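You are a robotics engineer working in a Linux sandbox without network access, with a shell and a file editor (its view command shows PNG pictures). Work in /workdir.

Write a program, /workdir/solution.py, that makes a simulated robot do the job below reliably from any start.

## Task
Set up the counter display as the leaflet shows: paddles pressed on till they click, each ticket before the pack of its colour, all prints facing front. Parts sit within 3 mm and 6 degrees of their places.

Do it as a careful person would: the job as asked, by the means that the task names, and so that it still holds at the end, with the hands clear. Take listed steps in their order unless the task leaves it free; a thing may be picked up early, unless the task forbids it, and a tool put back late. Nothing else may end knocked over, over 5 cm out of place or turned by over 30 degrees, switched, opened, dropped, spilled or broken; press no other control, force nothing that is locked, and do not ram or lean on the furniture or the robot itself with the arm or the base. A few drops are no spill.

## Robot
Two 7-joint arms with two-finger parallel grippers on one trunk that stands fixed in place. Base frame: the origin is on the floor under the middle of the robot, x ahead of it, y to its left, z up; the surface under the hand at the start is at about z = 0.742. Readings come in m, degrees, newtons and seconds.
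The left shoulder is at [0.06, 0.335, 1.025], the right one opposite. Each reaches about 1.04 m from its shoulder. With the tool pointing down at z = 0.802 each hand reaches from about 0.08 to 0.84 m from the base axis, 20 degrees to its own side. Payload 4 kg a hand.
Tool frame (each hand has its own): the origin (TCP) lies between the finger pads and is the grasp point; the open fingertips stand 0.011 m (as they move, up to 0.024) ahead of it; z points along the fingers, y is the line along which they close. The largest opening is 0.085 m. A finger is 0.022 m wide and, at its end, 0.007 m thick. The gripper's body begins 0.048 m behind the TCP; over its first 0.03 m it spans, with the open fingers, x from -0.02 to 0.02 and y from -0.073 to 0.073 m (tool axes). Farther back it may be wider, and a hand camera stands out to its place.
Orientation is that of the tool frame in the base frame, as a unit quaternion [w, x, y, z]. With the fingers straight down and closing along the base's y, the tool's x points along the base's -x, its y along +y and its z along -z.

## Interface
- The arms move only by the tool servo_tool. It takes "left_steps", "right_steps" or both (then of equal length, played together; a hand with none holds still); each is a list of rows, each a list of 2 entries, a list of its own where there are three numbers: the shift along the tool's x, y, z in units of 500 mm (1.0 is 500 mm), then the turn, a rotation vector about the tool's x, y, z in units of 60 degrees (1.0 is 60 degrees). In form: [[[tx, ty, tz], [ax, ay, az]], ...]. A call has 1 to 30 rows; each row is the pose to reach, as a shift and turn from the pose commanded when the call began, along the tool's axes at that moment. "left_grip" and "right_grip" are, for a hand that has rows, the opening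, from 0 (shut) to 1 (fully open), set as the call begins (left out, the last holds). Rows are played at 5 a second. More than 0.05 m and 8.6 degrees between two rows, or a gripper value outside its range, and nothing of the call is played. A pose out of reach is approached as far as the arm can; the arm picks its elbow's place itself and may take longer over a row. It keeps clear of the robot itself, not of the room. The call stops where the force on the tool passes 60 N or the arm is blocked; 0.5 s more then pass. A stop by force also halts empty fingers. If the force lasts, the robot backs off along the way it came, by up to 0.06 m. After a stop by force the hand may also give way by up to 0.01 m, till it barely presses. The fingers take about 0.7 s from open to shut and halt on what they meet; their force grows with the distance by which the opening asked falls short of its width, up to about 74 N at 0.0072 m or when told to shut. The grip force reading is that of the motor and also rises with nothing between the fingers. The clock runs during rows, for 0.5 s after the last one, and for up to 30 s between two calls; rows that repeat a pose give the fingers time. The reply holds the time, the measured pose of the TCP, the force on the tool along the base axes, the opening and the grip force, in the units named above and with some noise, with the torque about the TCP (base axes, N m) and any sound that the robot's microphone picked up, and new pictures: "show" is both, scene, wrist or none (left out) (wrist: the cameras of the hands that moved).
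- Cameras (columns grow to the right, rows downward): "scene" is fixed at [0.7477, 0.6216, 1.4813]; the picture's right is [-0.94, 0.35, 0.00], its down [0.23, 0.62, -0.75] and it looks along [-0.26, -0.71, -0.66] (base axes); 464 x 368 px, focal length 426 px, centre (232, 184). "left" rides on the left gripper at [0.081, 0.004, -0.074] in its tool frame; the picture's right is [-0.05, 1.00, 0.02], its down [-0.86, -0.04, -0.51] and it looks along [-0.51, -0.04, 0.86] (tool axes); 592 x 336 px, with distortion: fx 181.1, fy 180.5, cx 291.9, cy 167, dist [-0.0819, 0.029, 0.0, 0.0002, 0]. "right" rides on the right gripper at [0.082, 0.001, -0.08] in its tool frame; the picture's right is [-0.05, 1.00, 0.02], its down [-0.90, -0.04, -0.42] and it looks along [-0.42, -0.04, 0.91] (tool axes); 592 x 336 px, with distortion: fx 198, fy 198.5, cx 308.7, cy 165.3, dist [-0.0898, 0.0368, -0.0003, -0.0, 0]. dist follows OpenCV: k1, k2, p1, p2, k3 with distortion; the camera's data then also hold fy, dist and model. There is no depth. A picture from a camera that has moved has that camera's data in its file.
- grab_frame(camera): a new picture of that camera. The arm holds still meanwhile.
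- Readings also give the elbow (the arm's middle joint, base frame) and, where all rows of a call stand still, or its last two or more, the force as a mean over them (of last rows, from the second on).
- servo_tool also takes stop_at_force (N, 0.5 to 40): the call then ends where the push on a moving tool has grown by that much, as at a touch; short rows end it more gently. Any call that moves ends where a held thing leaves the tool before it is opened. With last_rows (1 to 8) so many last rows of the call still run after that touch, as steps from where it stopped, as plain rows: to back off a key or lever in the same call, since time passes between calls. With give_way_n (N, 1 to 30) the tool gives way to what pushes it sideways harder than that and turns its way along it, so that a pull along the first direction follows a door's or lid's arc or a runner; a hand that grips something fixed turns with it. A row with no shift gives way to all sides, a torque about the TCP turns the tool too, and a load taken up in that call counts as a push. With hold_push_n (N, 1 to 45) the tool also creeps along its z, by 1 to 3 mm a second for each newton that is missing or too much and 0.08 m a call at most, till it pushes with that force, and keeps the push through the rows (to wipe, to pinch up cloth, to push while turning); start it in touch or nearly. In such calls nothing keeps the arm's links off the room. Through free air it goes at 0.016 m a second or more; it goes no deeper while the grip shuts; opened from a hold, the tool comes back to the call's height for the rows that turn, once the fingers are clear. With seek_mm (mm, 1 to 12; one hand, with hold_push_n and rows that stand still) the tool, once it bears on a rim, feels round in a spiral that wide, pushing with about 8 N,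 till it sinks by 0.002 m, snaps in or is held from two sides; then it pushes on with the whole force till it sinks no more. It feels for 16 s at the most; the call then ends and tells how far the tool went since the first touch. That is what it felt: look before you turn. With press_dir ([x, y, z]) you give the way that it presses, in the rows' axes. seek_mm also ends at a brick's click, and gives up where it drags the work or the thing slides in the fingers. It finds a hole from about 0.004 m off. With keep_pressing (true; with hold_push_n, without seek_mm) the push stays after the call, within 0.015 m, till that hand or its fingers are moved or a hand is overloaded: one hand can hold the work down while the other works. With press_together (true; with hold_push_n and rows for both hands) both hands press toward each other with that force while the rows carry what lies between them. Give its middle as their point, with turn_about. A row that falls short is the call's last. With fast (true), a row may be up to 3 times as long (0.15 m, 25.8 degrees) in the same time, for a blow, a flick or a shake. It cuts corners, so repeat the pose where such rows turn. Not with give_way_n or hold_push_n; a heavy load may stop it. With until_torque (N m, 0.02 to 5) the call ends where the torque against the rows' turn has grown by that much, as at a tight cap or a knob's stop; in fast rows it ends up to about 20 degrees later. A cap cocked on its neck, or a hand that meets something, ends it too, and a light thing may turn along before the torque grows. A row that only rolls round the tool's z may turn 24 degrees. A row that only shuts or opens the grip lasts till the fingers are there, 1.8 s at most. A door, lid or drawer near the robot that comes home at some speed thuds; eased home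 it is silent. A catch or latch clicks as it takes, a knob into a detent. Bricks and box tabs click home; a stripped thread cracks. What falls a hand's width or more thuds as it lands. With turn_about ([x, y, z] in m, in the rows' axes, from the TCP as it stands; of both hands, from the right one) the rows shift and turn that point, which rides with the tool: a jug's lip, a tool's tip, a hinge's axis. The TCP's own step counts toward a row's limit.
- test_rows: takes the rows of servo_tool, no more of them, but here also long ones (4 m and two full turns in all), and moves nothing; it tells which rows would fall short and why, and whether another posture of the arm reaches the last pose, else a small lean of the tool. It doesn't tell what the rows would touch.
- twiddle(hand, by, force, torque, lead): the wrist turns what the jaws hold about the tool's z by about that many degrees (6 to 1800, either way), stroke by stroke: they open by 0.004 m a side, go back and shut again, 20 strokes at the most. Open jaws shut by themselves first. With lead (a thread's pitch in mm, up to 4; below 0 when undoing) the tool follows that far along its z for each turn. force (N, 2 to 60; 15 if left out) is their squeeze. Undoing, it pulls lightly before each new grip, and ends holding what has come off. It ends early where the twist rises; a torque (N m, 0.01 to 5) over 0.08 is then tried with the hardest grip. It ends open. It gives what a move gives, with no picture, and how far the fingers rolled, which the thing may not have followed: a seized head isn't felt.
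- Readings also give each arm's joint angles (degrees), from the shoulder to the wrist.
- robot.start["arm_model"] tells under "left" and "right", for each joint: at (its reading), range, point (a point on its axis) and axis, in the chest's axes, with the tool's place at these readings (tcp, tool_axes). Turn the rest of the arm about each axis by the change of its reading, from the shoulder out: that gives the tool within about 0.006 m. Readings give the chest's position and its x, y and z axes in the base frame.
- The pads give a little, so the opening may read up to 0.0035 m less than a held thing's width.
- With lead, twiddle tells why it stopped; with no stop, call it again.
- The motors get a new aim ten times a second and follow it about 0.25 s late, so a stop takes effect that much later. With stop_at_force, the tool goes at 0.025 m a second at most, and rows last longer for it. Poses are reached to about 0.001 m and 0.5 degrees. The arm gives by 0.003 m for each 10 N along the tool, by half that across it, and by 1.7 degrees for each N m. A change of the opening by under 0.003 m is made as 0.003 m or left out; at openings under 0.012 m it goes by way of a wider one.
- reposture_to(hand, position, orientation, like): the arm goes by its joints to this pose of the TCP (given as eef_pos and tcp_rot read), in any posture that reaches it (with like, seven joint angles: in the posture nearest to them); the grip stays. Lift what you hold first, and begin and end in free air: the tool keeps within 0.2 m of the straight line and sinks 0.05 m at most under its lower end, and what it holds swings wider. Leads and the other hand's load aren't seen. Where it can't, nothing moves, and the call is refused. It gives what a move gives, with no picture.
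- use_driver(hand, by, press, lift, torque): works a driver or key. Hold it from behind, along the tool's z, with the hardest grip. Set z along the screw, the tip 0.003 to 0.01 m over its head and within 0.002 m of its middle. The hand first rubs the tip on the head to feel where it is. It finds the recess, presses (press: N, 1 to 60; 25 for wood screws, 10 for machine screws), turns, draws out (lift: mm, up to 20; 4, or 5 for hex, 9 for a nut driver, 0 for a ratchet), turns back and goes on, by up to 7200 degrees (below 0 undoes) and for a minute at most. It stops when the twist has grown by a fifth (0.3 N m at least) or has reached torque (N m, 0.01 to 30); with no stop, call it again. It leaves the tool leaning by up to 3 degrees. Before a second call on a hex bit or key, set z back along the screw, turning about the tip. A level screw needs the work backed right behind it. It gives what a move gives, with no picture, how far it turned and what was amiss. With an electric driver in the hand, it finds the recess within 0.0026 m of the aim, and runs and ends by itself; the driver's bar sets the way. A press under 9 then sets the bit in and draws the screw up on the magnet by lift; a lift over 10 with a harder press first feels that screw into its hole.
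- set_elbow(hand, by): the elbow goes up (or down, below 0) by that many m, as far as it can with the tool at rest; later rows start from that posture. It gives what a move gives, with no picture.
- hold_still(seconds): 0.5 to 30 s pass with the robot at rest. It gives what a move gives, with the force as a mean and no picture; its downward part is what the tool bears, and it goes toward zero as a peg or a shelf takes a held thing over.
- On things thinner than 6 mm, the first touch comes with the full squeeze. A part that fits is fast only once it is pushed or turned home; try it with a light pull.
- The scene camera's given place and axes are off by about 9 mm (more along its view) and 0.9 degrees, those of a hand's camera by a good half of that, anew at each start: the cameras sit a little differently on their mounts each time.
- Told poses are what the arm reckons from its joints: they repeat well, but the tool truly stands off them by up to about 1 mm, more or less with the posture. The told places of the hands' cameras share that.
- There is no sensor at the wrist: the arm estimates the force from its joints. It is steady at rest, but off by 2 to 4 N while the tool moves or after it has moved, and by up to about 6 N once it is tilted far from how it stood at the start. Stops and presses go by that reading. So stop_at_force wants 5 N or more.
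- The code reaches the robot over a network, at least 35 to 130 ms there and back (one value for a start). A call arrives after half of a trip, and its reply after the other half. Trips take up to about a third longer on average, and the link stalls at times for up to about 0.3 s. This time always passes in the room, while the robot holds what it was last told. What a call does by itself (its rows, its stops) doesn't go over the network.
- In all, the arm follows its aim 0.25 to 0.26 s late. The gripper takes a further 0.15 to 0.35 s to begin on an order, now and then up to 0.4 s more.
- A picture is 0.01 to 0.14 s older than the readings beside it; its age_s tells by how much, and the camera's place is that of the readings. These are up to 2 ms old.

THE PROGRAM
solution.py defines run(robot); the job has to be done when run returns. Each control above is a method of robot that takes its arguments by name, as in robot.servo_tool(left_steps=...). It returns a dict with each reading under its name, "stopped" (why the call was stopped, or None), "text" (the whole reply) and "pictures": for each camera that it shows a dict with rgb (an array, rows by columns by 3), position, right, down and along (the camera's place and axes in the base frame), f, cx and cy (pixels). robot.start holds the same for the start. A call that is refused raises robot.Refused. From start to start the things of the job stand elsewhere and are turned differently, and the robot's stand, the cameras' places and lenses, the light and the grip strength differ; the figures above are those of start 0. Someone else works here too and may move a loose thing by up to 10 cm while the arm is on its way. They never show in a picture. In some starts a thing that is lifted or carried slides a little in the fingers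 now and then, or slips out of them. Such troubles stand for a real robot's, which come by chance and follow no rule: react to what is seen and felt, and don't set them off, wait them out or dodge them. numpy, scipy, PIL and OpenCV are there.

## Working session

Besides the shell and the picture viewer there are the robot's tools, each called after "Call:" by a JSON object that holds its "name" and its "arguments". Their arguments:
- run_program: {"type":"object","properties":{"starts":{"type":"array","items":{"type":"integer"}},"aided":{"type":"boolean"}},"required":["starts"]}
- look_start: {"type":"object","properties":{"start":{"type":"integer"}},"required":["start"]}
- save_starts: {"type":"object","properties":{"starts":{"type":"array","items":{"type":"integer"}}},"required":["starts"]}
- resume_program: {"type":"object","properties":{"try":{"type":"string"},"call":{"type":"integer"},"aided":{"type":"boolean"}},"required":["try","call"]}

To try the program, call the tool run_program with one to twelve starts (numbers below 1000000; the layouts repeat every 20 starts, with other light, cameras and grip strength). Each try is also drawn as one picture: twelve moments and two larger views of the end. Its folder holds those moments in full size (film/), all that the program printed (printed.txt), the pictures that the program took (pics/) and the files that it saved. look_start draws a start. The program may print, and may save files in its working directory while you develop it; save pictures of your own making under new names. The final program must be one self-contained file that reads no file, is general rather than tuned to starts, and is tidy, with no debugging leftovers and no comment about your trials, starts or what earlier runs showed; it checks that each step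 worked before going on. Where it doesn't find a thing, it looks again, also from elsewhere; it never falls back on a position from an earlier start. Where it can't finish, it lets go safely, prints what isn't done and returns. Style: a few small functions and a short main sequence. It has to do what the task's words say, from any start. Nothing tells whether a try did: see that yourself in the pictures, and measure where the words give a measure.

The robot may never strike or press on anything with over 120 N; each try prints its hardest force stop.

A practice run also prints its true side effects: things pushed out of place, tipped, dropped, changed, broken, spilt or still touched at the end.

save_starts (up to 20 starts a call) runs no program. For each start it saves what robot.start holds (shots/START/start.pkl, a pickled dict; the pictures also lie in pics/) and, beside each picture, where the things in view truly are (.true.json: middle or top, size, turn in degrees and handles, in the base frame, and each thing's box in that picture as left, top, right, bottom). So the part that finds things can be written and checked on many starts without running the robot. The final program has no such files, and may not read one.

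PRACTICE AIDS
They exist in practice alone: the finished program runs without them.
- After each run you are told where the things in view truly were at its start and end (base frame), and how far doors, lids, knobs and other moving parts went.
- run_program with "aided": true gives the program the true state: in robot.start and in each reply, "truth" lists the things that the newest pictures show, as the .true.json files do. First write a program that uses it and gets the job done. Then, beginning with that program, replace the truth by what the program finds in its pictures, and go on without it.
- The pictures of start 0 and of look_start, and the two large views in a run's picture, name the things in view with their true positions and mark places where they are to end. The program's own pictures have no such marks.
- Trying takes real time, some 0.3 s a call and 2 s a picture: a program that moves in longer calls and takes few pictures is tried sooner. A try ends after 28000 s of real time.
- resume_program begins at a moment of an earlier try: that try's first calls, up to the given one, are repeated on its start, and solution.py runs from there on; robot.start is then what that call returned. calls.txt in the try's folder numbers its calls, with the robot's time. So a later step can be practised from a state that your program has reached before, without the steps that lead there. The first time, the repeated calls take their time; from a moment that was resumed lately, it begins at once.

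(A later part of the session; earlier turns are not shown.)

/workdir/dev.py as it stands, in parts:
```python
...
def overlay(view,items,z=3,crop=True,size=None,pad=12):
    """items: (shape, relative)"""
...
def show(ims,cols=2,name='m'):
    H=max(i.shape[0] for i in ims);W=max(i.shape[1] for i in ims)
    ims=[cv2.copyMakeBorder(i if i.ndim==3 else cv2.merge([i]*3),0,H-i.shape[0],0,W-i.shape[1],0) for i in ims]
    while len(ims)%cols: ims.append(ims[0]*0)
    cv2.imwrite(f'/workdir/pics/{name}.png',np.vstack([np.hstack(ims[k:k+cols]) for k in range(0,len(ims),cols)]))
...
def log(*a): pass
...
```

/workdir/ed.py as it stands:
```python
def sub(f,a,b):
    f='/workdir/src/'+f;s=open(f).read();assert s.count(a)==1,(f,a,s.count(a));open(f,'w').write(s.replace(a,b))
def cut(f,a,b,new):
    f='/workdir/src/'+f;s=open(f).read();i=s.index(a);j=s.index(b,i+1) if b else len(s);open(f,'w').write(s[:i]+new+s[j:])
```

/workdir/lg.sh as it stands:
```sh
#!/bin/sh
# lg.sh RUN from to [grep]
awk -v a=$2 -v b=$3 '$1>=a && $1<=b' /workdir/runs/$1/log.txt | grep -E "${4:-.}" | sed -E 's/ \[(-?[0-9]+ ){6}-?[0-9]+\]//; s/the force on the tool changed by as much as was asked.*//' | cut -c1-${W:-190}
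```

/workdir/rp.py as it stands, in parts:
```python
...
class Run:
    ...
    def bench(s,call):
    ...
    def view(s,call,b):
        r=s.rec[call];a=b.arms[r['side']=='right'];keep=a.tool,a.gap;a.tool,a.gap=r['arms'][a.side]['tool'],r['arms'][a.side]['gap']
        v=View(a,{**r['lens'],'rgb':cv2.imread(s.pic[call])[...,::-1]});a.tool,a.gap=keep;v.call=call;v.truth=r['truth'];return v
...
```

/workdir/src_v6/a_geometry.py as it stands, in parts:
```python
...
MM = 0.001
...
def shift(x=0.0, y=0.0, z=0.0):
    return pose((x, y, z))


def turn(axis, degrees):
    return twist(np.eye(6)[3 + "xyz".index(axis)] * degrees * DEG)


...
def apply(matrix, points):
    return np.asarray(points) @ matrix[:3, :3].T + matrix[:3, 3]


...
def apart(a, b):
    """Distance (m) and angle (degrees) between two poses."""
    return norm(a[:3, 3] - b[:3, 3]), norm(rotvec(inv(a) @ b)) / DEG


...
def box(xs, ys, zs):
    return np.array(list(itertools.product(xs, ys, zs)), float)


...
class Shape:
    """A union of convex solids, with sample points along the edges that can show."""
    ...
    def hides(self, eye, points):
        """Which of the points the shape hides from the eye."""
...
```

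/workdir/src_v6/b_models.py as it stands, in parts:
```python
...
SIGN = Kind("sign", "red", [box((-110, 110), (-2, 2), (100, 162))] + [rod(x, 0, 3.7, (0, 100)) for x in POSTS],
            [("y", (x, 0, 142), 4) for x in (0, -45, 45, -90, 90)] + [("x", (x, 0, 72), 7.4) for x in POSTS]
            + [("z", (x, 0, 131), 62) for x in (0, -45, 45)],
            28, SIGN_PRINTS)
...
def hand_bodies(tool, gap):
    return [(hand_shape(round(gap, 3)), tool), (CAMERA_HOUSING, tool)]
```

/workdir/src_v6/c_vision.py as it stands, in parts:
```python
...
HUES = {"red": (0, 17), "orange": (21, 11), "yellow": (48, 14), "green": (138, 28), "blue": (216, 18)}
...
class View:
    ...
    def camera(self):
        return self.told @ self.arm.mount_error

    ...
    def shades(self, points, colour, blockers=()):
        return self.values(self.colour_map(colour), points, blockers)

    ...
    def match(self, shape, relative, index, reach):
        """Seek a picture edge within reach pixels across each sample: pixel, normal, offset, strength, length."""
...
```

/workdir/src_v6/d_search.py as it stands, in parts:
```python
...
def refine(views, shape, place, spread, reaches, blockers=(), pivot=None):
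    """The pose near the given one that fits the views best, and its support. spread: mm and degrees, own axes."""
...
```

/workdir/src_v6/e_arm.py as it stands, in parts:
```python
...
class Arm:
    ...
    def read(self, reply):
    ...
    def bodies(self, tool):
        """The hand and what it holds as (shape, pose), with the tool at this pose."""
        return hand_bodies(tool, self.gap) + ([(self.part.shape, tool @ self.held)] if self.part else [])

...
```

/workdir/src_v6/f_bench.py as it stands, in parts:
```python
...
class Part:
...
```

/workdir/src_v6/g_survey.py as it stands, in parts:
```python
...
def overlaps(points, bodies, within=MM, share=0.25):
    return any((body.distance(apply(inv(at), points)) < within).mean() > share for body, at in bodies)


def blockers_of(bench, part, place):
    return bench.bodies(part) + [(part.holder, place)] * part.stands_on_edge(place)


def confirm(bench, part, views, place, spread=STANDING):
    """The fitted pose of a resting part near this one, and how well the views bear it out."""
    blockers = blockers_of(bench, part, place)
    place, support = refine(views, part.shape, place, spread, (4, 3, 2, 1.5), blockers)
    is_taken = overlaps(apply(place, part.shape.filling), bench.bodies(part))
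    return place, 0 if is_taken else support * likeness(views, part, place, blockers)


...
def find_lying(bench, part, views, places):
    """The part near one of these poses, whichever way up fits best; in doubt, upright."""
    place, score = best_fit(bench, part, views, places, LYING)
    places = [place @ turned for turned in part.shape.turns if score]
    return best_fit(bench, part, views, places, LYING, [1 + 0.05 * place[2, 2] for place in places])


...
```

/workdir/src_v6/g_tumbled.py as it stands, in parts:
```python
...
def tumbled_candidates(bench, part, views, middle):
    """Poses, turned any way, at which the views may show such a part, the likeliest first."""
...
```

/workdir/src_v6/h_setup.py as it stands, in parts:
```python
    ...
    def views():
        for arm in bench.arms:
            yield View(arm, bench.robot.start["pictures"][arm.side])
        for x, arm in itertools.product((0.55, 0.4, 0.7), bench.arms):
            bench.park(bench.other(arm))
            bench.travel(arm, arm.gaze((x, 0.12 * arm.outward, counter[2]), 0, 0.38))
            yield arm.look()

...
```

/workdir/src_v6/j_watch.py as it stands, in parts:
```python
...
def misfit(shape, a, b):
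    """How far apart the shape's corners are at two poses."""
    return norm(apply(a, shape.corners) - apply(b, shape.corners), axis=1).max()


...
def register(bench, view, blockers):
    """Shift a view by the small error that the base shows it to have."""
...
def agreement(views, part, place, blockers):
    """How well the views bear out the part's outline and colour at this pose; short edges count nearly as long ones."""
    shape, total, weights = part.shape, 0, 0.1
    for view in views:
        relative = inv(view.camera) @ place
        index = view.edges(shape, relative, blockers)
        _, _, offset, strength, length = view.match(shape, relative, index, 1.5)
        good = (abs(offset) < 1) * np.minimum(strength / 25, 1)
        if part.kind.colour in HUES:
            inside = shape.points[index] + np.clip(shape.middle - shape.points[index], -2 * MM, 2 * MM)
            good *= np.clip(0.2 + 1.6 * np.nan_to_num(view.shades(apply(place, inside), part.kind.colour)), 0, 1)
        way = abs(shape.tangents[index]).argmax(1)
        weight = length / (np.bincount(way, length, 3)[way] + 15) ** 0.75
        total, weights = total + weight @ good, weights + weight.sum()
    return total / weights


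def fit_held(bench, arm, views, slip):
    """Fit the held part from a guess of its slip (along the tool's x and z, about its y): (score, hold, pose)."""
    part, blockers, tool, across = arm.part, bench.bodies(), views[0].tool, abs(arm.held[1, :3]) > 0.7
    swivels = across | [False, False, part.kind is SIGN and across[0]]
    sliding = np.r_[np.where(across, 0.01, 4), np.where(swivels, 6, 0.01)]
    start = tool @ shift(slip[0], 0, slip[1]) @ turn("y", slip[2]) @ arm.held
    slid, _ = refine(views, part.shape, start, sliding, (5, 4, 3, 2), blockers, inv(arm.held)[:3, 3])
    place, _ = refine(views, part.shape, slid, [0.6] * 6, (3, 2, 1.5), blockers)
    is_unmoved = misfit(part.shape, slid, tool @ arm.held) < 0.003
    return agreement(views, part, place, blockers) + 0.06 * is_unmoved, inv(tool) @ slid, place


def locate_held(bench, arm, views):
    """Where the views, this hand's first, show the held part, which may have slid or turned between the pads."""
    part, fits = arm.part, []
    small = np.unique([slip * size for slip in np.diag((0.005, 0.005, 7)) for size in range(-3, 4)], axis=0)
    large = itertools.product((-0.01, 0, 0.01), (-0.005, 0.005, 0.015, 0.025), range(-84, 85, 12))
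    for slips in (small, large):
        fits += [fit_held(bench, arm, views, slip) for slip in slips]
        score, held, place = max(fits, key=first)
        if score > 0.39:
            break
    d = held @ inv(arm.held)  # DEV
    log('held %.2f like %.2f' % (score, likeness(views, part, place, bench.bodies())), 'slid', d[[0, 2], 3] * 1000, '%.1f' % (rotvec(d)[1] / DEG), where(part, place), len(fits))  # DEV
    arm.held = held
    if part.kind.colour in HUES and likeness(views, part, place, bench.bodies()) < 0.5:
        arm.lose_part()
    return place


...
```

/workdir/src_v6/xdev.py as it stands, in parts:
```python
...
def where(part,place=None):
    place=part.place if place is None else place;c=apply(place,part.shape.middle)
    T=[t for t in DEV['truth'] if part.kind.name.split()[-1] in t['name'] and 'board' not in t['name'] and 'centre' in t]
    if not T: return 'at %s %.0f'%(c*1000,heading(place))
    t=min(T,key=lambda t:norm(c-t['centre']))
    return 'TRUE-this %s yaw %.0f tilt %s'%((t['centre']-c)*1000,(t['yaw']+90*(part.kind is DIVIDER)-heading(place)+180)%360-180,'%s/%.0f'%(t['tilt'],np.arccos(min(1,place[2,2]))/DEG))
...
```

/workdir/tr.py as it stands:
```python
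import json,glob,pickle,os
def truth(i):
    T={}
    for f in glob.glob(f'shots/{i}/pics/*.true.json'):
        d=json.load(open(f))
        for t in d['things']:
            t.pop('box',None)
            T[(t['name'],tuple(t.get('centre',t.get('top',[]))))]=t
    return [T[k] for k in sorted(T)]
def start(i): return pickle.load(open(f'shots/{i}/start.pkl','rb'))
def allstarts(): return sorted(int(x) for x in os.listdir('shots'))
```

```bash
cd /workdir && cat > t18.py <<'E'
"""replay the held fits that reported a slide: unmoved vs best moved agreement"""
from rp import *
import dev,re
dev.where=lambda *a:'';dev.log=lambda *a:None
for d in sorted(sum([glob.glob(f'/workdir/runs/{p}') for p in sys.argv[1:]],[])):
    name=d.split('/')[-1];R=None;L=open(d+'/log.txt').read().splitlines()
    for i,l in enumerate(L):
        m=re.match(r'(\d+) held (\S+) like (\S+) slid \[(\S+) (\S+?) ?\] (\S+)',l)
        if not m: continue
        c=int(m[1]);sx,sz,a=map(float,m.groups()[3:])
        if np.hypot(sx,sz)<3.5 and abs(a)<4: continue
        R=R or Run(name);b=R.bench(c);V=[R.view(c-1,b),R.view(c,b)];arm=V[0].arm;o=V[1].arm
        V[0].other_hand=hand_bodies(o.tool,o.gap);V[1].other_hand=hand_bodies(arm.tool,arm.gap)
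        if 'register' in L[i-1]:
            for v in V: register(b,v,b.bodies(arm.part)[1:]+[(arm.part.shape,arm.tool@arm.held)])
        p,_=refine(V,arm.part.shape,V[0].tool@arm.held,[0.8]*6,(3,2,1.5),b.bodies())
        print(name[9:],c,arm.part.kind.name,'best',m[2],'slid',sx,sz,a,'| unmoved %.2f'%agreement(V,arm.part,p,b.bodies()),'DOWN' if 'DOWN' in L[i+1] else L[i+1].split(' ',1)[1][:8],'SLIP' if any('SLIP' in x for x in L[max(0,i-14):i]) else '',flush=True)
E
export OMP_NUM_THREADS=1; python t18.py '016_*' > /tmp/a.txt & python t18.py '017_*' > /tmp/b.txt; wait; cat /tmp/a.txt /tmp/b.txt; grep -h "stopped in row" runs/01[4567]_*/log.txt | sed 's/.*stopped in row [0-9]* ([a-z]* hand): //' | cut -c1-150 | sed 's/[0-9.]\+/N/g' | sort | uniq -c | sort -rn | head
```

```text
101 522 orange ticket best 0.64 slid -0.6 4.4 1.9 | unmoved 0.64 DOWN 
101 617 sign best 0.52 slid 1.2 -10.9 0.1 | unmoved 0.39 r 5 t 11 
101 620 sign best 0.50 slid -0.6 9.9 0.0 | unmoved 0.34 r 3 t 11 
102 335 paddle best 0.67 slid 0.2 0.5 -5.6 | unmoved 0.36 r 4 t 58 
104 258 paddle best 0.52 slid 3.2 13.5 1.3 | unmoved 0.42 DOWN 
104 261 paddle best 0.70 slid -3.1 -13.8 -1.1 | unmoved 0.43 r 2 t 46 
104 544 green ticket best 0.59 slid -0.3 -3.8 -0.0 | unmoved 0.60 DOWN 
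104 607 sign best 0.47 slid 3.9 -17.3 -0.2 | unmoved 0.37 l 6 t 10 
104 610 sign best 0.48 slid -3.0 17.1 0.1 | unmoved 0.36 l 3 t 10 
105 495 green pack best 0.13 slid 2.4 5.5 -0.2 | unmoved 0.04 TROUBLE  
105 533 green pack best 0.21 slid 0.2 17.7 -0.3 | unmoved 0.07 l 8 t 96 
105 536 green pack best 0.33 slid -0.3 0.4 -22.1 | unmoved 0.26 l 6 t 96 
107 122 divider best 0.81 slid -3.7 1.6 2.2 | unmoved 0.60 r 4 t 25 
107 189 divider best 0.88 slid 0.2 15.7 -0.5 | unmoved 0.57 l 3 t 37 
108 169 divider best 0.59 slid 3.1 9.6 -6.2 | unmoved 0.46 l 4 t 31 
108 172 divider best 0.82 slid -3.6 15.3 6.8 | unmoved 0.53 l 3 t 31 
109 232 paddle best 0.68 slid -0.7 5.0 0.3 | unmoved 0.43 l 4 t 40 
109 511 orange ticket best 0.83 slid -1.0 5.7 -0.4 | unmoved 0.34 l 7 t 87 
110 131 divider best 0.77 slid -2.3 -4.5 5.1 | unmoved 0.80 l 8 t 27 
110 150 divider best 0.82 slid 1.3 -1.5 4.6 | unmoved 0.55 l 4 t 30 
112 103 divider best 0.91 slid 0.6 5.9 -1.8 | unmoved 0.72 off 7.8 
112 559 green ticket best 0.27 slid -0.7 0.5 6.9 | unmoved 0.27 DOWN 
112 562 green ticket best 0.58 slid 0.2 -0.8 -5.5 | unmoved 0.44 off 6.6 
113 531 green ticket best 0.41 slid -8.4 0.0 87.2 | unmoved 0.53 DOWN 
113 534 green ticket best 0.46 slid 1.5 7.6 1.5 | unmoved 0.28 off 78.1 
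114 261 paddle best 0.49 slid 3.7 12.7 0.1 | unmoved 0.37 DOWN 
114 264 paddle best 0.64 slid -3.3 -13.0 -0.4 | unmoved 0.40 off 5.4 
114 271 paddle best 0.49 slid 3.5 13.1 0.5 | unmoved 0.31 DOWN 
114 274 paddle best 0.64 slid -3.5 -13.0 -0.1 | unmoved 0.39 off 6.4 
114 281 paddle best 0.47 slid 3.3 12.1 -0.4 | unmoved 0.30 DOWN 
114 284 paddle best 0.62 slid -3.5 -11.9 0.5 | unmoved 0.39 off 5.5 
114 292 paddle best 0.44 slid 2.7 11.1 0.6 | unmoved 0.33 DOWN 
114 295 paddle best 0.61 slid -2.6 -11.4 -0.3 | unmoved 0.39 off 5.2 
115 402 fence best 0.85 slid 0.8 3.8 -0.2 | unmoved 0.73 off 24.2 
115 433 orange pack best 0.76 slid 3.9 -1.6 -2.4 | unmoved 0.76 off 29.0 
116 197 divider best 0.86 slid -0.7 6.0 0.3 | unmoved 0.51 off 22.8 
116 500 orange ticket best 0.75 slid -0.1 3.8 -0.1 | unmoved 0.48 off 23.4 
116 507 orange ticket best 0.64 slid 0.4 1.5 -4.3 | unmoved 0.63 DOWN 
116 510 orange ticket best 0.78 slid -0.6 -0.5 4.2 | unmoved 0.73 off 6.3 
118 130 divider best 0.86 slid -0.6 4.3 1.0 | unmoved 0.79 off 24.5 
118 691 sign best 0.48 slid 1.2 -7.3 -0.0 | unmoved 0.32 off 36.2 
118 694 sign best 0.54 slid -0.7 11.1 -0.1 | unmoved 0.42 off 11.9 
119 578 sign best 0.50 slid 0.2 -10.9 0.0 | unmoved 0.40 off 39.6 
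119 581 sign best 0.48 slid -0.3 10.3 0.0 | unmoved 0.38 off 11.1 
130 133 divider best 0.76 slid -3.7 0.0 -7.2 | unmoved 0.68 l 7 t 28 
130 152 divider best 0.80 slid 1.1 10.0 -7.3 | unmoved 0.52 off 30.8 
    213 the force on the tool changed by as much as was asked; the commanded pose now lies on the row's line, as far along as the tool got
     24 it sank and bears again, or is held from two sides; the commanded pose is now the measured one
     19 the held thing left the tool; the commanded pose is now the measured one
     14 the force on the tool passed its limit at N N (the readings are from after the stop); the commanded pose is now the measured one
      1 the arm was blocked (hand on something outside); the commanded pose is now the measured one
```

```bash
cd /workdir && cat > t19.py <<'E'
"""overlay of the unmoved held pose: t19.py RUN:call ..."""
from rp import *
import dev,re
dev.where=lambda *a:'';dev.log=lambda *a:None
ims=[]
for a in sys.argv[1:]:
    name,c=a.split(':');c=int(c);R=Run(name);b=R.bench(c);V=[R.view(c-1,b),R.view(c,b)];arm=V[0].arm;o=V[1].arm
    V[0].other_hand=hand_bodies(o.tool,o.gap);V[1].other_hand=hand_bodies(arm.tool,arm.gap)
    for v in V: register(b,v,b.bodies(arm.part)[1:]+[(arm.part.shape,arm.tool@arm.held)])
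    P=V[0].tool@arm.held;sh=arm.part.shape;Q=locate_held(b,arm,V)
    for v in V: ims.append(overlay(v,[(sh,inv(v.camera)@P),(sh,inv(v.camera)@Q)],size=(400,330),pad=20))
show(ims,4)
E
python t19.py 017_start114:261 016_start104:258 017_start119:578 017_start119:581
```

```text
(no output)
```

View /workdir/pics/m.png

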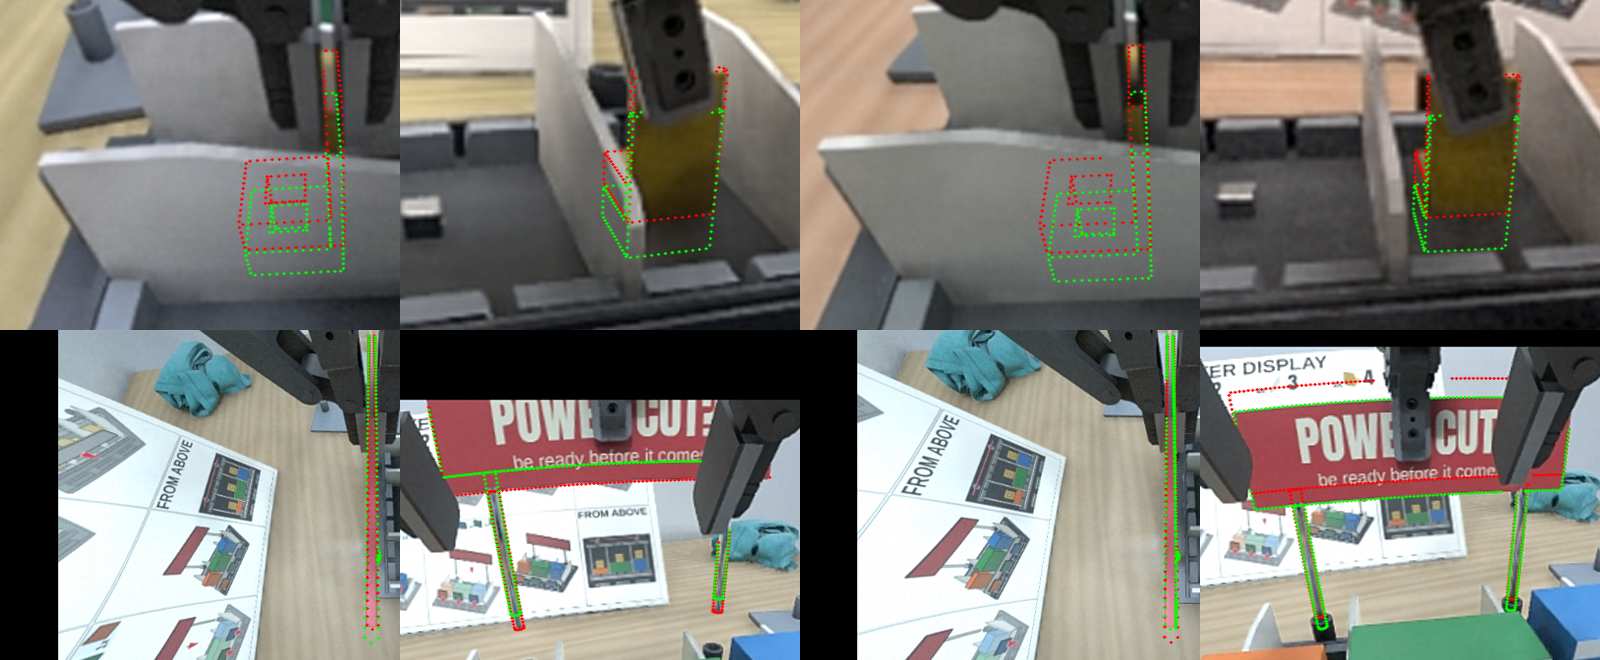

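```bash
cd /workdir && cat ed.py && cat > /tmp/e1.py <<'E'
from ed import *
f='src/j_watch.py'
sub(f,"inside = shape.points[index] + np.clip(shape.middle - shape.points[index], -2 * MM, 2 * MM)","inside = (shape.points - 2 * MM * (shape.one + shape.two))[index]")
cut(f,"def fit_held(","    d = held @",'''def fit_held(bench, arm, views, slip, freedom=1):
    """Fit the held part from a guess of its slip (along the tool's x and z, about its y): (score, hold, pose)."""
    part, blockers, tool, across = arm.part, bench.bodies(), views[0].tool, abs(arm.held[1, :3]) > 0.7
    swivels = across | [False, False, part.kind is SIGN and across[0]]
    sliding = np.r_[np.where(across, 0.01, 4), np.where(swivels, 6, 0.01)] * freedom
    start = tool @ shift(slip[0], 0, slip[1]) @ turn("y", slip[2]) @ arm.held
    slid, _ = refine(views, part.shape, start, sliding, (5, 4, 3, 2), blockers, inv(arm.held)[:3, 3])
    place, _ = refine(views, part.shape, slid, [0.6] * 6, (3, 2, 1.5), blockers)
    doubt = (0.06 * (misfit(part.shape, slid, tool @ arm.held) > 0.003) + apart(slid, tool @ arm.held)[1] / 900
             + 0.3 * overlaps(apply(place, part.shape.filling), blockers, 0, 0.1))
    return agreement(views, part, place, blockers) - doubt, inv(tool) @ slid, place


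def locate_held(bench, arm, views):
    """Where the views, this hand's first, show the held part, which may have slid or turned between the pads."""
    part, fits = arm.part, [fit_held(bench, arm, views, (0, 0, 0), 0.05)]
    small = np.unique([slip * size for slip in np.diag((0.005, 0.005, 7)) for size in range(-3, 4)], axis=0)
    large = itertools.product((-0.01, 0, 0.01), (-0.005, 0.005, 0.015, 0.025), range(-84, 85, 12))
    for slips in (small, large):
        fits += [fit_held(bench, arm, views, slip) for slip in slips]
        score, held, place = max(fits, key=first)
        if score > 0.33:
            break
''')
E
PYTHONPATH=/workdir python /tmp/e1.py; sed -n 75,100p src/j_watch.py
cat > t20.py <<'E'
"""replay held fits with the present code: t20.py EVERY RUNPATTERN.. ; prints those that moved then or now"""
from rp import *
import dev,re
LOG=[];dev.where=lambda *a:'';dev.log=lambda *a:LOG.append(a);n=0;S={}
for d in sorted(sum([glob.glob(f'/workdir/runs/{p}') for p in sys.argv[2:]],[])):
    name=d.split('/')[-1];R=None;L=open(d+'/log.txt').read().splitlines()
    for i,l in enumerate(L):
        m=re.match(r'(\d+) held (\S+) like (\S+) slid \[(\S+) (\S+?) ?\] (\S+)',l)
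        if not m: continue
        c=int(m[1]);sx,sz,a=map(float,m.groups()[3:]);n+=1;was=np.hypot(sx,sz)>3.5 or abs(a)>4
        if not was and n%int(sys.argv[1]) and float(m[2])>.5: continue
        R=R or Run(name);b=R.bench(c);V=[R.view(c-1,b),R.view(c,b)];arm=V[0].arm;o=V[1].arm;nm=arm.part.kind.name
        V[0].other_hand=hand_bodies(o.tool,o.gap);V[1].other_hand=hand_bodies(arm.tool,arm.gap)
        if 'register' in L[i-1]:
            for v in V: register(b,v,b.bodies(arm.part)[1:]+[(arm.part.shape,arm.tool@arm.held)])
        try: locate_held(b,arm,V)
        except Trouble: pass
        h=LOG[-1];S.setdefault(nm.split()[-1],[]).append((float(m[2]),float(h[0].split()[1])))
        if abs(h[2]-(sx,sz)).max()>2 or abs(float(h[3])-a)>2.5: print(name[9:],c,nm,'was',m[2],sx,sz,a,'| now',h[0][5:],h[2].round(1),h[3],h[-1],flush=True)
print({k:(len(v),np.median(v,0).round(2).tolist(),np.min(v,0).tolist()) for k,v in S.items()})
E
export OMP_NUM_THREADS=1; time (python t20.py 8 '016_*' > /tmp/a.txt & python t20.py 8 '017_*' > /tmp/b.txt; wait); cat /tmp/a.txt /tmp/b.txt
```

```text
def sub(f,a,b):
    f='/workdir/src/'+f;s=open(f).read();assert s.count(a)==1,(f,a,s.count(a));open(f,'w').write(s.replace(a,b))
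def cut(f,a,b,new):
    f='/workdir/src/'+f;s=open(f).read();i=s.index(a);j=s.index(b,i+1) if b else len(s);open(f,'w').write(s[:i]+new+s[j:])
    place, _ = refine(views, part.shape, slid, [0.6] * 6, (3, 2, 1.5), blockers)
    is_unmoved = misfit(part.shape, slid, tool @ arm.held) < 0.003
    return agreement(views, part, place, blockers) + 0.06 * is_unmoved, inv(tool) @ slid, place


def locate_held(bench, arm, views):
    """Where the views, this hand's first, show the held part, which may have slid or turned between the pads."""
    part, fits = arm.part, []
    small = np.unique([slip * size for slip in np.diag((0.005, 0.005, 7)) for size in range(-3, 4)], axis=0)
    large = itertools.product((-0.01, 0, 0.01), (-0.005, 0.005, 0.015, 0.025), range(-84, 85, 12))
    for slips in (small, large):
        fits += [fit_held(bench, arm, views, slip) for slip in slips]
        score, held, place = max(fits, key=first)
        if score > 0.39:
            break
    d = held @ inv(arm.held)  # DEV
    log('held %.2f like %.2f' % (score, likeness(views, part, place, bench.bodies())), 'slid', d[[0, 2], 3] * 1000, '%.1f' % (rotvec(d)[1] / DEG), where(part, place), len(fits))  # DEV
    arm.held = held
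    if part.kind.colour in HUES and likeness(views, part, place, bench.bodies()) < 0.5:
        arm.lose_part()
    return place


def locate_over_base(bench, arm):
    return locate_held(bench, arm, look_at_base(bench, arm, arm.part, arm.tool @ arm.held))
105 472 green pack was 0.23 0.4 -2.4 0.8 | now 0.64 like 1.00 [-5.4 13.2] 59.9 199
105 475 green pack was 0.22 0.7 -0.6 -0.4 | now 0.62 like 1.00 [-3.5 14.7] 59.1 199
105 533 green pack was 0.21 0.2 17.7 -0.3 | now 0.75 like 1.00 [6.9 8.2] -43.7 199
105 536 green pack was 0.33 -0.3 0.4 -22.1 | now 0.46 like 1.00 [11.3 -4.7] -35.7 199
{'divider': (22, [0.9, 0.9], [0.59, 0.59]), 'paddle': (32, [0.63, 0.63], [0.44, 0.44]), 'fence': (5, [0.87, 0.87], [0.86, 0.86]), 'pack': (19, [0.68, 0.7], [0.11, 0.11]), 'ticket': (18, [0.66, 0.66], [0.43, 0.43]), 'sign': (18, [0.5, 0.5], [0.4, 0.4])}
{'divider': (22, [0.9, 0.9], [0.76, 0.76]), 'paddle': (24, [0.64, 0.64], [0.39, 0.39]), 'fence': (3, [0.94, 0.94], [0.85, 0.85]), 'pack': (12, [0.76, 0.76], [0.69, 0.69]), 'ticket': (20, [0.7, 0.7], [0.27, 0.27]), 'sign': (10, [0.48, 0.48], [0.42, 0.42])}Traceback (most recent call last):
  File "/tmp/e1.py", line 3, in <module>
    sub(f,"inside = shape.points[index] + np.clip(shape.middle - shape.points[index], -2 * MM, 2 * MM)","inside = (shape.points - 2 * MM * (shape.one + shape.two))[index]")
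    ~~~^^^^^^^^^^^^^^^^^^^^^^^^^^^^^^^^^^^^^^^^^^^^^^^^^^^^^^^^^^^^^^^^^^^^^^^^^^^^^^^^^^^^^^^^^^^^^^^^^^^^^^^^^^^^^^^^^^^^^^^^^^^^^^^^^^^^^^^^^^^^^^^^^^^^^^^^^^^^^^^^^^^^^
  File "/workdir/ed.py", line 2, in sub
    f='/workdir/src/'+f;s=open(f).read();assert s.count(a)==1,(f,a,s.count(a));open(f,'w').write(s.replace(a,b))
                          ~~~~^^^
FileNotFoundError: [Errno 2] No such file or directory: '/workdir/src/src/j_watch.py'

real	3m36.457s
user	5m57.779s
sys	0m0.480s
```

```bash
cd /workdir && W=130 ./lg.sh 017_start129 0 9999 'PLAN|TROUBLE|SLIP|found div|confirm div' | tail -22; W=130 ./lg.sh 017_start113 500 9999 'PLAN|TROUBLE|SLIP|found|lying|standing' | head -14; ls runs/017_start129 runs/017_start129/film
```

```text
85 found divider 0.93 sure True at [492.4 276.6 778.7] 153
85 found divider 0.93 sure True at [468. 263.9 778.6] 146
85 found divider 0.93 sure True at [527.6 345.6 778.8] 153
85 found divider 0.92 sure True at [507.4 289. 778.8] 152
85 ==== PLAN divider 0.3 | l ('y', (0, 0, 39), 0, 0) [-0. 0. 45.4] [23.7 23.7]
115 ==== PLAN divider 3.7 | l ('y', (-48, 0, 20), 0, 0) [-44.3 0. 47.8] [12.7 23.7]
127 SLIP divider gap 0.0
127 TROUBLE the divider is not in the hand
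145 confirm divider False 0.21 at [492.9 278.2 778.7] 154
145 confirm divider False 0.93 at [506.9 289.2 778.9] 152
145 found divider 0.88 sure True at [494.7 281.7 778.4] 152
145 found divider 0.86 sure True at [480.9 269.9 775.1] 157
145 TROUBLE there is no way to grasp the divider
145 TROUBLE there is no way to grasp the divider
145 TROUBLE there is no way to grasp the divider
145 TROUBLE there is no way to grasp the divider
145 TROUBLE there is no way to grasp the divider
502 ==== PLAN green ticket 3.3 | r ('y', (0, 0, 35), 0, 0) [-0. 0. 55.9] [23. 12.]
537 TROUBLE the right hand has no free way
561 standing green ticket 0.42 at [501.2 -147. 768. ] 103
561 lying green ticket 0.56 at [557.8 -11.9 805.6] 103
561 found green ticket 0.56 sure True at [557.8 -11.9 805.6] 103
561 TROUBLE there is no way to grasp the green ticket
561 TROUBLE there is no way to grasp the green ticket
561 TROUBLE there is no way to grasp the green ticket
561 TROUBLE there is no way to grasp the green ticket
561 TROUBLE there is no way to grasp the green ticket
runs/017_start129:
calls.txt
film
film.png
log.txt
pics
printed.txt
solution.py
views.pkl

runs/017_start129/film:
00_0s.png
01_20s.png
02_41s.png
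03_56s.png
04_76s.png
05_95s.png
06_116s.png
07_138s.png
08_196s.png
09_224s.png
10_267s.png
11_317s.png
```

```bash
cd /workdir && sed -i "s#src/j_watch#j_watch#" /tmp/e1.py && PYTHONPATH=/workdir python /tmp/e1.py && export OMP_NUM_THREADS=1 && (python t20.py 8 '016_*' > /tmp/a.txt & python t20.py 8 '017_*' > /tmp/b.txt; wait); cat /tmp/a.txt /tmp/b.txt; python - <<'E'
from rp import *
R=Run('017_start129');b=R.bench(145);ims=[]
for c in [c for c in R.rec if 128<c<=145][:4]:
    v=R.view(c,b);ims.append(overlay(v,[(Shape([box((-80,80),(-60,60),(0,50))],MM,1),inv(v.camera)@shift(.494,.281,.75))],size=(400,330)))
show(ims,4)
E
```

```text
101 522 orange ticket was 0.64 -0.6 4.4 1.9 | now 0.61 like 1.00 [ 0. -0.] 0.1 20
101 617 sign was 0.52 1.2 -10.9 0.1 | now 0.54 like 1.00 [ 1.1 -0.4] 0.1 20
103 236 paddle was 0.44 -0.1 -0.1 -2.9 | now 0.45 like 1.00 [ 0. -0.] -0.2 20
104 258 paddle was 0.52 3.2 13.5 1.3 | now 0.53 like 1.00 [ 0.1 -0.2] -0.6 20
104 544 green ticket was 0.59 -0.3 -3.8 -0.0 | now 0.62 like 1.00 [-0.  -0.1] -0.0 20
104 607 sign was 0.47 3.9 -17.3 -0.2 | now 0.58 like 1.00 [ 0.9 -0.5] -0.2 20
105 321 paddle was 0.70 -2.2 -0.9 1.6 | now 0.71 like 1.00 [ 0.  -0.5] 0.2 20
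105 472 green pack was 0.23 0.4 -2.4 0.8 | now 0.51 like 1.00 [-5.4 13.2] 59.9 200
105 475 green pack was 0.22 0.7 -0.6 -0.4 | now 0.51 like 1.00 [-3.5 14.7] 59.1 200
105 533 green pack was 0.21 0.2 17.7 -0.3 | now 0.64 like 1.00 [6.9 8.2] -43.7 200
105 536 green pack was 0.33 -0.3 0.4 -22.1 | now 0.36 like 1.00 [11.3 -4.7] -35.7 200
106 553 green ticket was 0.65 -1.0 -0.7 2.6 | now 0.66 like 1.00 [-0.  0.] -0.0 20
110 131 divider was 0.77 -2.3 -4.5 5.1 | now 0.80 like 0.83 [ 0.  -0.1] -0.0 20
{'divider': (22, [0.9, 0.84], [0.59, 0.52]), 'paddle': (32, [0.63, 0.67], [0.44, 0.45]), 'fence': (5, [0.87, 0.88], [0.86, 0.79]), 'pack': (19, [0.68, 0.64], [0.11, 0.05]), 'ticket': (18, [0.66, 0.66], [0.43, 0.42]), 'sign': (18, [0.5, 0.57], [0.4, 0.43])}
112 559 green ticket was 0.27 -0.7 0.5 6.9 | now 0.28 like 0.64 [-0. -0.] 0.0 200
113 531 green ticket was 0.41 -8.4 0.0 87.2 | now 0.52 like 1.00 [0.  0.1] -0.0 20
114 261 paddle was 0.49 3.7 12.7 0.1 | now 0.43 like 1.00 [0.1 0. ] 0.1 20
114 271 paddle was 0.49 3.5 13.1 0.5 | now 0.42 like 1.00 [0.1 0.1] 0.1 20
114 281 paddle was 0.47 3.3 12.1 -0.4 | now 0.44 like 1.00 [ 0.1 -0.2] -0.7 20
114 292 paddle was 0.44 2.7 11.1 0.6 | now 0.44 like 1.00 [0.3 0.1] -0.6 20
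115 433 orange pack was 0.76 3.9 -1.6 -2.4 | now 0.79 like 1.00 [ 0.  -0.3] 0.3 20
116 507 orange ticket was 0.64 0.4 1.5 -4.3 | now 0.63 like 1.00 [0. 0.] -0.0 20
118 691 sign was 0.48 1.2 -7.3 -0.0 | now 0.51 like 1.00 [1.  3.9] 0.0 20
119 578 sign was 0.50 0.2 -10.9 0.0 | now 0.54 like 1.00 [ 0.2 -0.3] 0.1 20
{'divider': (22, [0.9, 0.84], [0.76, 0.69]), 'paddle': (24, [0.64, 0.67], [0.39, 0.42]), 'fence': (3, [0.94, 0.9], [0.85, 0.79]), 'pack': (12, [0.76, 0.7], [0.69, 0.62]), 'ticket': (20, [0.7, 0.65], [0.27, 0.26]), 'sign': (10, [0.48, 0.55], [0.42, 0.46])}
```

View /workdir/pics/m.png

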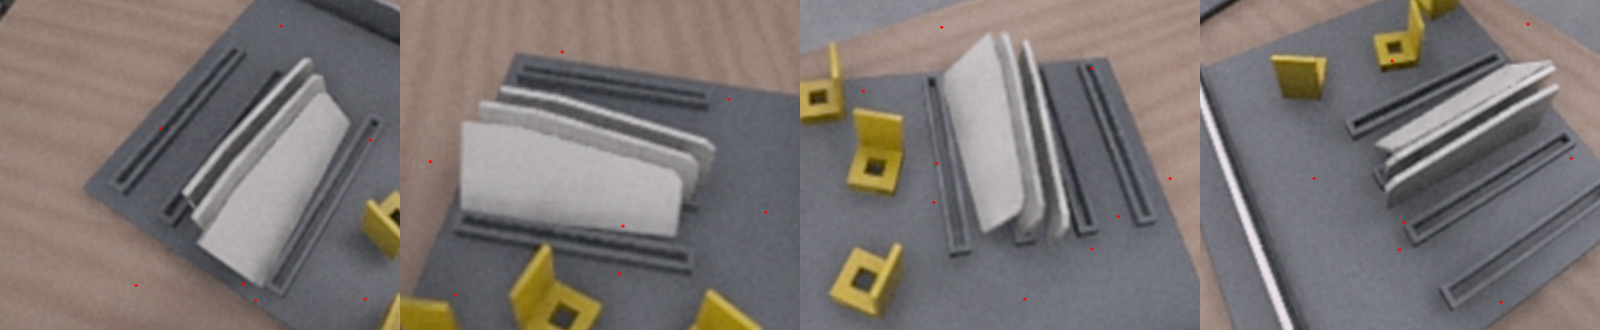

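```bash
cd /workdir && W=130 ./lg.sh 017_start113 0 100 'standing.*(tick|sign)'; W=130 ./lg.sh 017_start113 537 561 '.' | cut -c1-120 | grep -v confirm | head -30; cat t16.py; python - <<'E'
from rp import *
R=Run('017_start113');b=R.bench(561);ims=[]
for c in [c for c in R.rec if 540<c<=561]:
    v=R.view(c,b);ims.append(overlay(v,[(Shape([box((-50,50),(-50,50),(0,50))],MM,1),inv(v.camera)@shift(.501,-.147,.745))],size=(320,260)))
show(ims,5)
E
```

```text
83 standing sign 0.64 at [772.1 -324.1 831.8] 88
83 standing orange ticket 0.63 at [585.3 -400. 775.6] 74
83 standing green ticket 0.55 at [564.4 -244.1 775.6] 98
83 standing blue ticket 0.65 at [591.4 -313.4 775.6] 96
537 l 2 t 954.8 [429.6 639.8 1020.2] e [-0.4 -0.2 0.2] 0.4 F [-1.2 -0.7 2. ] gap 85.0 0.0
537 TROUBLE the right hand has no free way
538 r 2 t 955.8 [523.6 -32.1 852.6] e [0.3 0.6 0.2] 0.0 F [0.7 -0.8 -0.8] gap 2.8 59.9
539 r 3 t 957.0 [498.8 -147. 851.4] e [-1.3 -0.3 0.1] 0.2 F [1.6 1.5 0.4] gap 2.8 60.3
540 r 3 t 958.2 [501.2 -147.1 816. ] e [1.1 -0.4 -0.5] 0.2 F [0.5 -0.5 1.1] gap 2.8 60.5
541 r 11 t 959.9 [501.3 -146.7 803.9] e [0.1 0.4 27.4] 0.3 F [-0.1 -1. 1.6] gap 2.8 60.2 stopped in row 6 (right hand): 
542 r 1 t 961.3 [501.3 -146.7 803.9] e [0. 0. 0.] 0.6 F [0.3 -0.9 1.1] gap 12.0 0.0
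543 r 6 t 963.1 [501.7 -149.2 859.6] e [-0.1 -0.6 0.7] 0.2 F [1.2 -0.8 -0.9] gap 12.0 0.0
544 r 8 t 965.4 [502.2 -148.9 987.9] e [0.5 0.3 -0.2] 0.2 F [1.3 -1.3 -1. ] gap 12.0 0.0
545 r 2 t 966.4 [501.2 -149.2 987.6] e [-0.5 0. -0.5] 0.4 F [1.3 -1.5 -0.7] gap 12.0 0.0
546 r 1 t 968.2 [501.3 -149.2 987.4] e [0.1 0. -0.2] 0.0 F [1.3 -1.4 -0.6] gap 85.0 0.2
547 r 10 t 970.8 [408.4 -133.5 977.2] e [-0.5 -0.6 0.4] 0.3 F [1.8 -1. 0.2] gap 85.0 0.1
548 r 2 t 971.8 [409.3 -132.9 975.1] e [0.4 0. -0. ] 0.4 F [1.3 -0.8 0.7] gap 85.0 0.0
550 r 9 t 974.3 [482.6 -54.9 976.5] e [-0. 0.3 -0.3] 0.3 F [0.1 -1.3 0.5] gap 85.0 0.0
551 r 2 t 975.3 [482.7 -55.2 975.5] e [0.1 -0. 0.4] 0.2 F [0.5 -1.4 1.1] gap 85.0 0.1
553 r 9 t 977.9 [548.6 -112. 987.2] e [0.6 -0.2 -1. ] 0.3 F [0.1 1.1 0.3] gap 85.0 0.1
554 r 2 t 978.9 [547.5 -111.6 988.8] e [-0.5 0.2 0.6] 0.2 F [0.9 0.2 -0.1] gap 85.0 0.1
556 r 9 t 981.4 [575.2 -205.4 976.9] e [0.7 -0.6 0.1] 0.5 F [-0.2 1. 0.7] gap 85.0 0.1
557 r 2 t 982.4 [574. -204.9 975.1] e [-0.5 -0.1 -0. ] 0.3 F [0.2 -0.3 1.2] gap 85.0 0.0
559 r 9 t 985.0 [471.1 -234.5 977. ] e [-0.6 0.8 0.2] 0.4 F [1.4 0.1 -0.5] gap 85.0 0.1
560 r 2 t 986.0 [471.8 -235.3 974.8] e [0.1 0. -0.3] 0.3 F [1. -0.1 0.5] gap 85.0 0.1
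561 base 0.63 0.5
561 standing green ticket 0.42 at [501.2 -147. 768. ] 103
561 lying green ticket 0.56 at [557.8 -11.9 805.6] 103
561 prints [0. -65.3]
561 found green ticket 0.56 sure True at [557.8 -11.9 805.6] 103
561 TROUBLE there is no way to grasp the green ticket
561 TROUBLE there is no way to grasp the green ticket
561 TROUBLE there is no way to grasp the green ticket
561 TROUBLE there is no way to grasp the green ticket
"""identify on recorded drop surveys"""
from t11 import *
import dev
TT=[]
def where(part,place=None):
    P=part.place if place is None else place;m=apply(P,part.shape.middle);nm=part.kind.name
    t=min([x for x in TT if x['name']==TN.get(nm,nm)],key=lambda x:norm(m-x['centre']),default=None)
    return 'e%.1f t%s/%.0f y%.0f'%(norm(m-t['centre'])*1000,t['tilt'],np.arccos(min(1,P[2,2]))/DEG,(t['yaw']+90*(part.kind is DIVIDER)-heading(P)+180)%360-180) if t else 'NOTRUTH'
dev.where=where;dev.log=lambda *a:print(' '.join(' '.join(str(np.round(x).astype(int)) if isinstance(x,np.ndarray) else str(x) for x in a if not(isinstance(x,str) and x in b.kinds)).split()),end=' | ')
for name in sys.argv[1:]:
    known=[]
    for R,c,hi,lost in cases(name):
        b=R.bench(c[-1]);V=[R.view(k,b) for k in c];TT[:]=[t for v in V for t in v.truth if 'centre' in t];mid=np.r_[np.mean([v.camera[:2,3] for v in V],0),b.table+.03]
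        for p in b.parts:
            if p.place is not None and not p.seat and p.kind.name in lost and norm(p.place[:3,3]-mid)<.25 and confirm(b,p,V,p.place)[1]<.35: p.place=None
        b.parts=[p for p in b.parts if p.place is not None]+known
        for nm in sorted(lost,key=lambda n:-norm(b.shapes[b.kinds[n]].size)):
            k=b.kinds[nm];p=Part(k,b.shapes[k],1);p.last_seen=mid;b.parts.append(p);print(name[9:],hi,nm,end=': ');identify(b,V,mid,[p]);print(flush=True)
            if p.place is not None: known.append(p);cv2.imwrite(f'/tmp/t11/{name[9:]}_{hi}_{len(known)}.png',crop(V[0],p.shape,p.place,f'{name[9:]}:{hi} {nm}'))
        pickle.dump([(p.kind.name,p.place) for p in b.parts if p.place is not None],open(f'/tmp/t11/{name}_{c[-1]}_{len(lost)}.pkl','wb'))
```

View /workdir/pics/m.png

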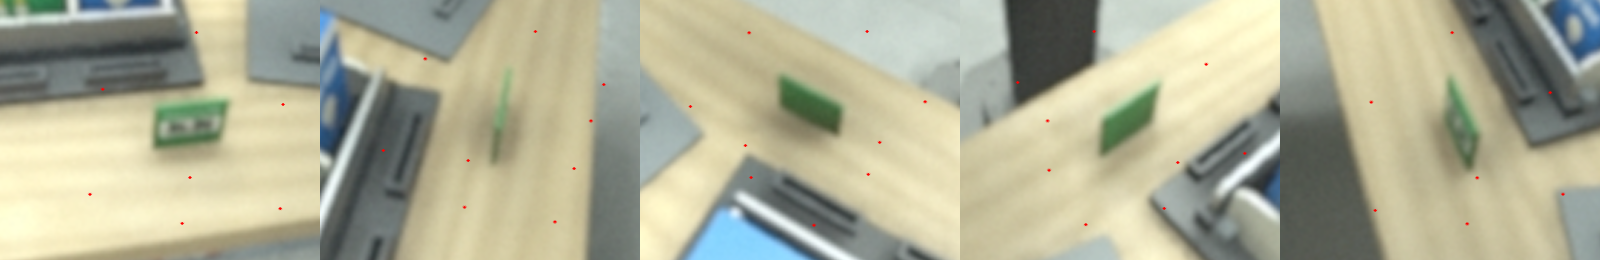

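```bash
cd /workdir && cat > t21.py <<'E'
"""features of true parts and ghosts in recorded surveys -> /tmp/feat_*.pkl"""
from rp import *
import dev,re
dev.where=lambda *a:'';dev.log=lambda *a:None
def surveys(R):
    L=open(R.dir+'/log.txt').read().splitlines();cal=int([l for l in L if 'calibrated' in l][0].split()[0]);bv=[int(l.split()[0]) for l in L if 'base view' in l]
    f=min(c for c in R.rec if R.rec[c]['parts'])
    for nm in('left','right'): yield [c for c in R.rec if bv[0]<c<=cal and c not in bv and R.rec[c]['side']==nm],f,True
    for c in sorted({int(l.split()[0]) for l in L if ' standing ' in l}):
        nx=[k for k in R.rec if k>c]
        if c>f and nx:
            cs=[k for k in R.rec if c-15<k<=c and R.rec[k]['arms'][R.rec[k]['side']]['gap']>.08][-5:]
            if len(cs)>2: yield cs,nx[0],False
def fresh(V,part,points,blockers,known):
    out=[]
    for v in V:
        eye=v.camera[:3,3];far=eye+3*(points-eye);m=np.zeros(len(points),bool)
        for sh,at in known: m|=sh.hides(apply(inv(at),eye),apply(inv(at),far))
        out.append(v.shades(points,part.kind.colour,blockers)*~m)
    s=np.concatenate(out);return np.nansum(s)/(np.isfinite(s).sum()+3)
def feats(b,p,V,P):
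    bl=blockers_of(b,p,P);P,s=confirm(b,p,V,P);kn=[(q.shape,q.place) for q in b.parts if q is not p and q.place is not None and q.kind.colour==p.kind.colour];sh=p.shape
    halo=apply(P,(sh.points+4*MM*(sh.one+sh.two))[::3])
    return s,agreement(V,p,P,bl),fresh(V,p,apply(P,sh.filling),bl,kn),fresh(V,p,halo,bl,kn+[(sh,P)])
if __name__=='__main__':
  for name in sys.argv[1:]:
    R=Run(name);out=[]
    for k,(cs,nx,init) in enumerate(list(surveys(R))[:6]):
        b=R.bench(nx);V=[R.view(c,b) for c in cs];mid=np.r_[np.mean([apply(v.camera,(0,-.046,.31))[:2] for v in V],0),b.table+.03]
        near=[p for p in b.parts if p.place is not None and p.kind.colour in HUES and norm(p.place[:3,3]-mid)<.2]
        for p in near:
            if not p.seat: out.append((name,cs[-1],init,'true',p.kind.name,feats(b,p,V,p.place)))
        for kd in {p.kind for p in near}|({b.kinds[n] for n in('paddle','green ticket','orange ticket')} if not init else set()):
            if init and (int(name[-1])%4 or kd.is_soft): continue
            p=Part(kd,b.shapes[kd],1);P,s=find_lying(b,p,V,tumbled_candidates(b,p,V,mid))
            if s: out.append((name,cs[-1],init,'ghost',kd.name,feats(b,p,V,P)))
    pickle.dump(out,open(f'/tmp/feat_{name}.pkl','wb'))
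E
export OMP_NUM_THREADS=1; time (python t21.py $(ls runs | grep ^016_) & python t21.py $(ls runs | grep ^017_); wait)
```

```text
real	3m55.553s
user	6m57.129s
sys	0m1.428s
```

```bash
cd /workdir && cat > /tmp/an.py <<'E'
import pickle,glob,numpy as np
np.set_printoptions(precision=2,suppress=True,linewidth=160)
D=sum([pickle.load(open(f,'rb')) for f in glob.glob('/tmp/feat_*.pkl')],[])
for k in('paddle','ticket','pack','sign'):
  for lab in('true','ghost'):
    E=[d for d in D if d[3]==lab and k in d[4]]
    if not E: continue
    F=np.array([d[5] for d in E]);s=np.sqrt(F[:,0]*F[:,1]);G=np.c_[s,F[:,2],F[:,3],F[:,2]-F[:,3]]
    print(k,lab,len(E),'min',G.min(0),'med',np.median(G,0),'max',G.max(0))
    for i in (np.argsort(G[:,3])[:3] if lab=='true' else np.argsort(-s)[:4]): print('      ',E[i][0][9:],E[i][1],E[i][4],G[i])
E
python /tmp/an.py
```

```text
paddle true 90 min [ 0.63  0.54 -0.    0.54] med [0.83 0.91 0.01 0.91] max [0.91 0.99 0.03 0.98]
       102 39 paddle [0.65 0.54 0.   0.54]
       102 209 paddle [0.63 0.55 0.   0.55]
       102 209 paddle [ 0.69  0.56 -0.    0.56]
paddle ghost 28 min [ 0.   -0.   -0.   -0.04] med [0.33 0.02 0.   0.01] max [0.53 0.29 0.04 0.28]
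       127 318 paddle [0.53 0.01 0.   0.01]
       100 235 paddle [ 0.46  0.04 -0.    0.04]
       109 689 paddle [ 0.44 -0.    0.04 -0.04]
       108 38 paddle [0.43 0.03 0.   0.03]
ticket true 85 min [ 0.54  0.37 -0.    0.34] med [0.77 0.69 0.   0.69] max [0.89 0.99 0.06 0.98]
       125 78 green ticket [0.7  0.37 0.03 0.34]
       109 478 orange ticket [0.79 0.45 0.01 0.44]
       109 85 orange ticket [ 0.75  0.44 -0.    0.44]
ticket ghost 52 min [ 0.   -0.   -0.   -0.11] med [0.41 0.01 0.   0.  ] max [0.67 0.86 0.41 0.64]
       114 673 green ticket [ 0.67 -0.   -0.    0.  ]
       105 516 green ticket [0.62 0.01 0.   0.01]
       108 258 green ticket [ 0.61 -0.    0.01 -0.01]
       115 299 green ticket [ 0.6   0.01  0.01 -0.  ]
pack true 75 min [ 0.75  0.65 -0.    0.65] med [0.86 0.86 0.   0.86] max [0.96 0.98 0.04 0.97]
       117 84 orange pack [ 0.84  0.65 -0.    0.65]
       115 78 orange pack [0.83 0.66 0.   0.66]
       102 78 orange pack [0.78 0.66 0.   0.66]
pack ghost 3 min [0.19 0.   0.   0.  ] med [0.23 0.02 0.   0.02] max [0.3  0.08 0.01 0.07]
       105 574 orange pack [0.3  0.08 0.01 0.07]
       109 593 orange pack [0.23 0.   0.   0.  ]
       109 557 orange pack [0.19 0.02 0.   0.02]
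sign true 25 min [ 0.67  0.45 -0.    0.45] med [0.77 0.6  0.   0.6 ] max [0.82 0.7  0.   0.7 ]
       115 78 sign [0.77 0.45 0.   0.45]
       117 84 sign [0.74 0.48 0.   0.48]
       104 78 sign [0.79 0.51 0.   0.51]
sign ghost 8 min [ 0.   -0.   -0.   -0.01] med [ 0.19 -0.    0.   -0.  ] max [ 0.46  0.01  0.01 -0.  ]
       118 78 sign [ 0.46 -0.    0.   -0.  ]
       104 78 sign [ 0.41  0.01  0.01 -0.  ]
       108 77 sign [ 0.2 -0.   0.  -0. ]
       110 77 sign [ 0.2   0.    0.01 -0.01]
```

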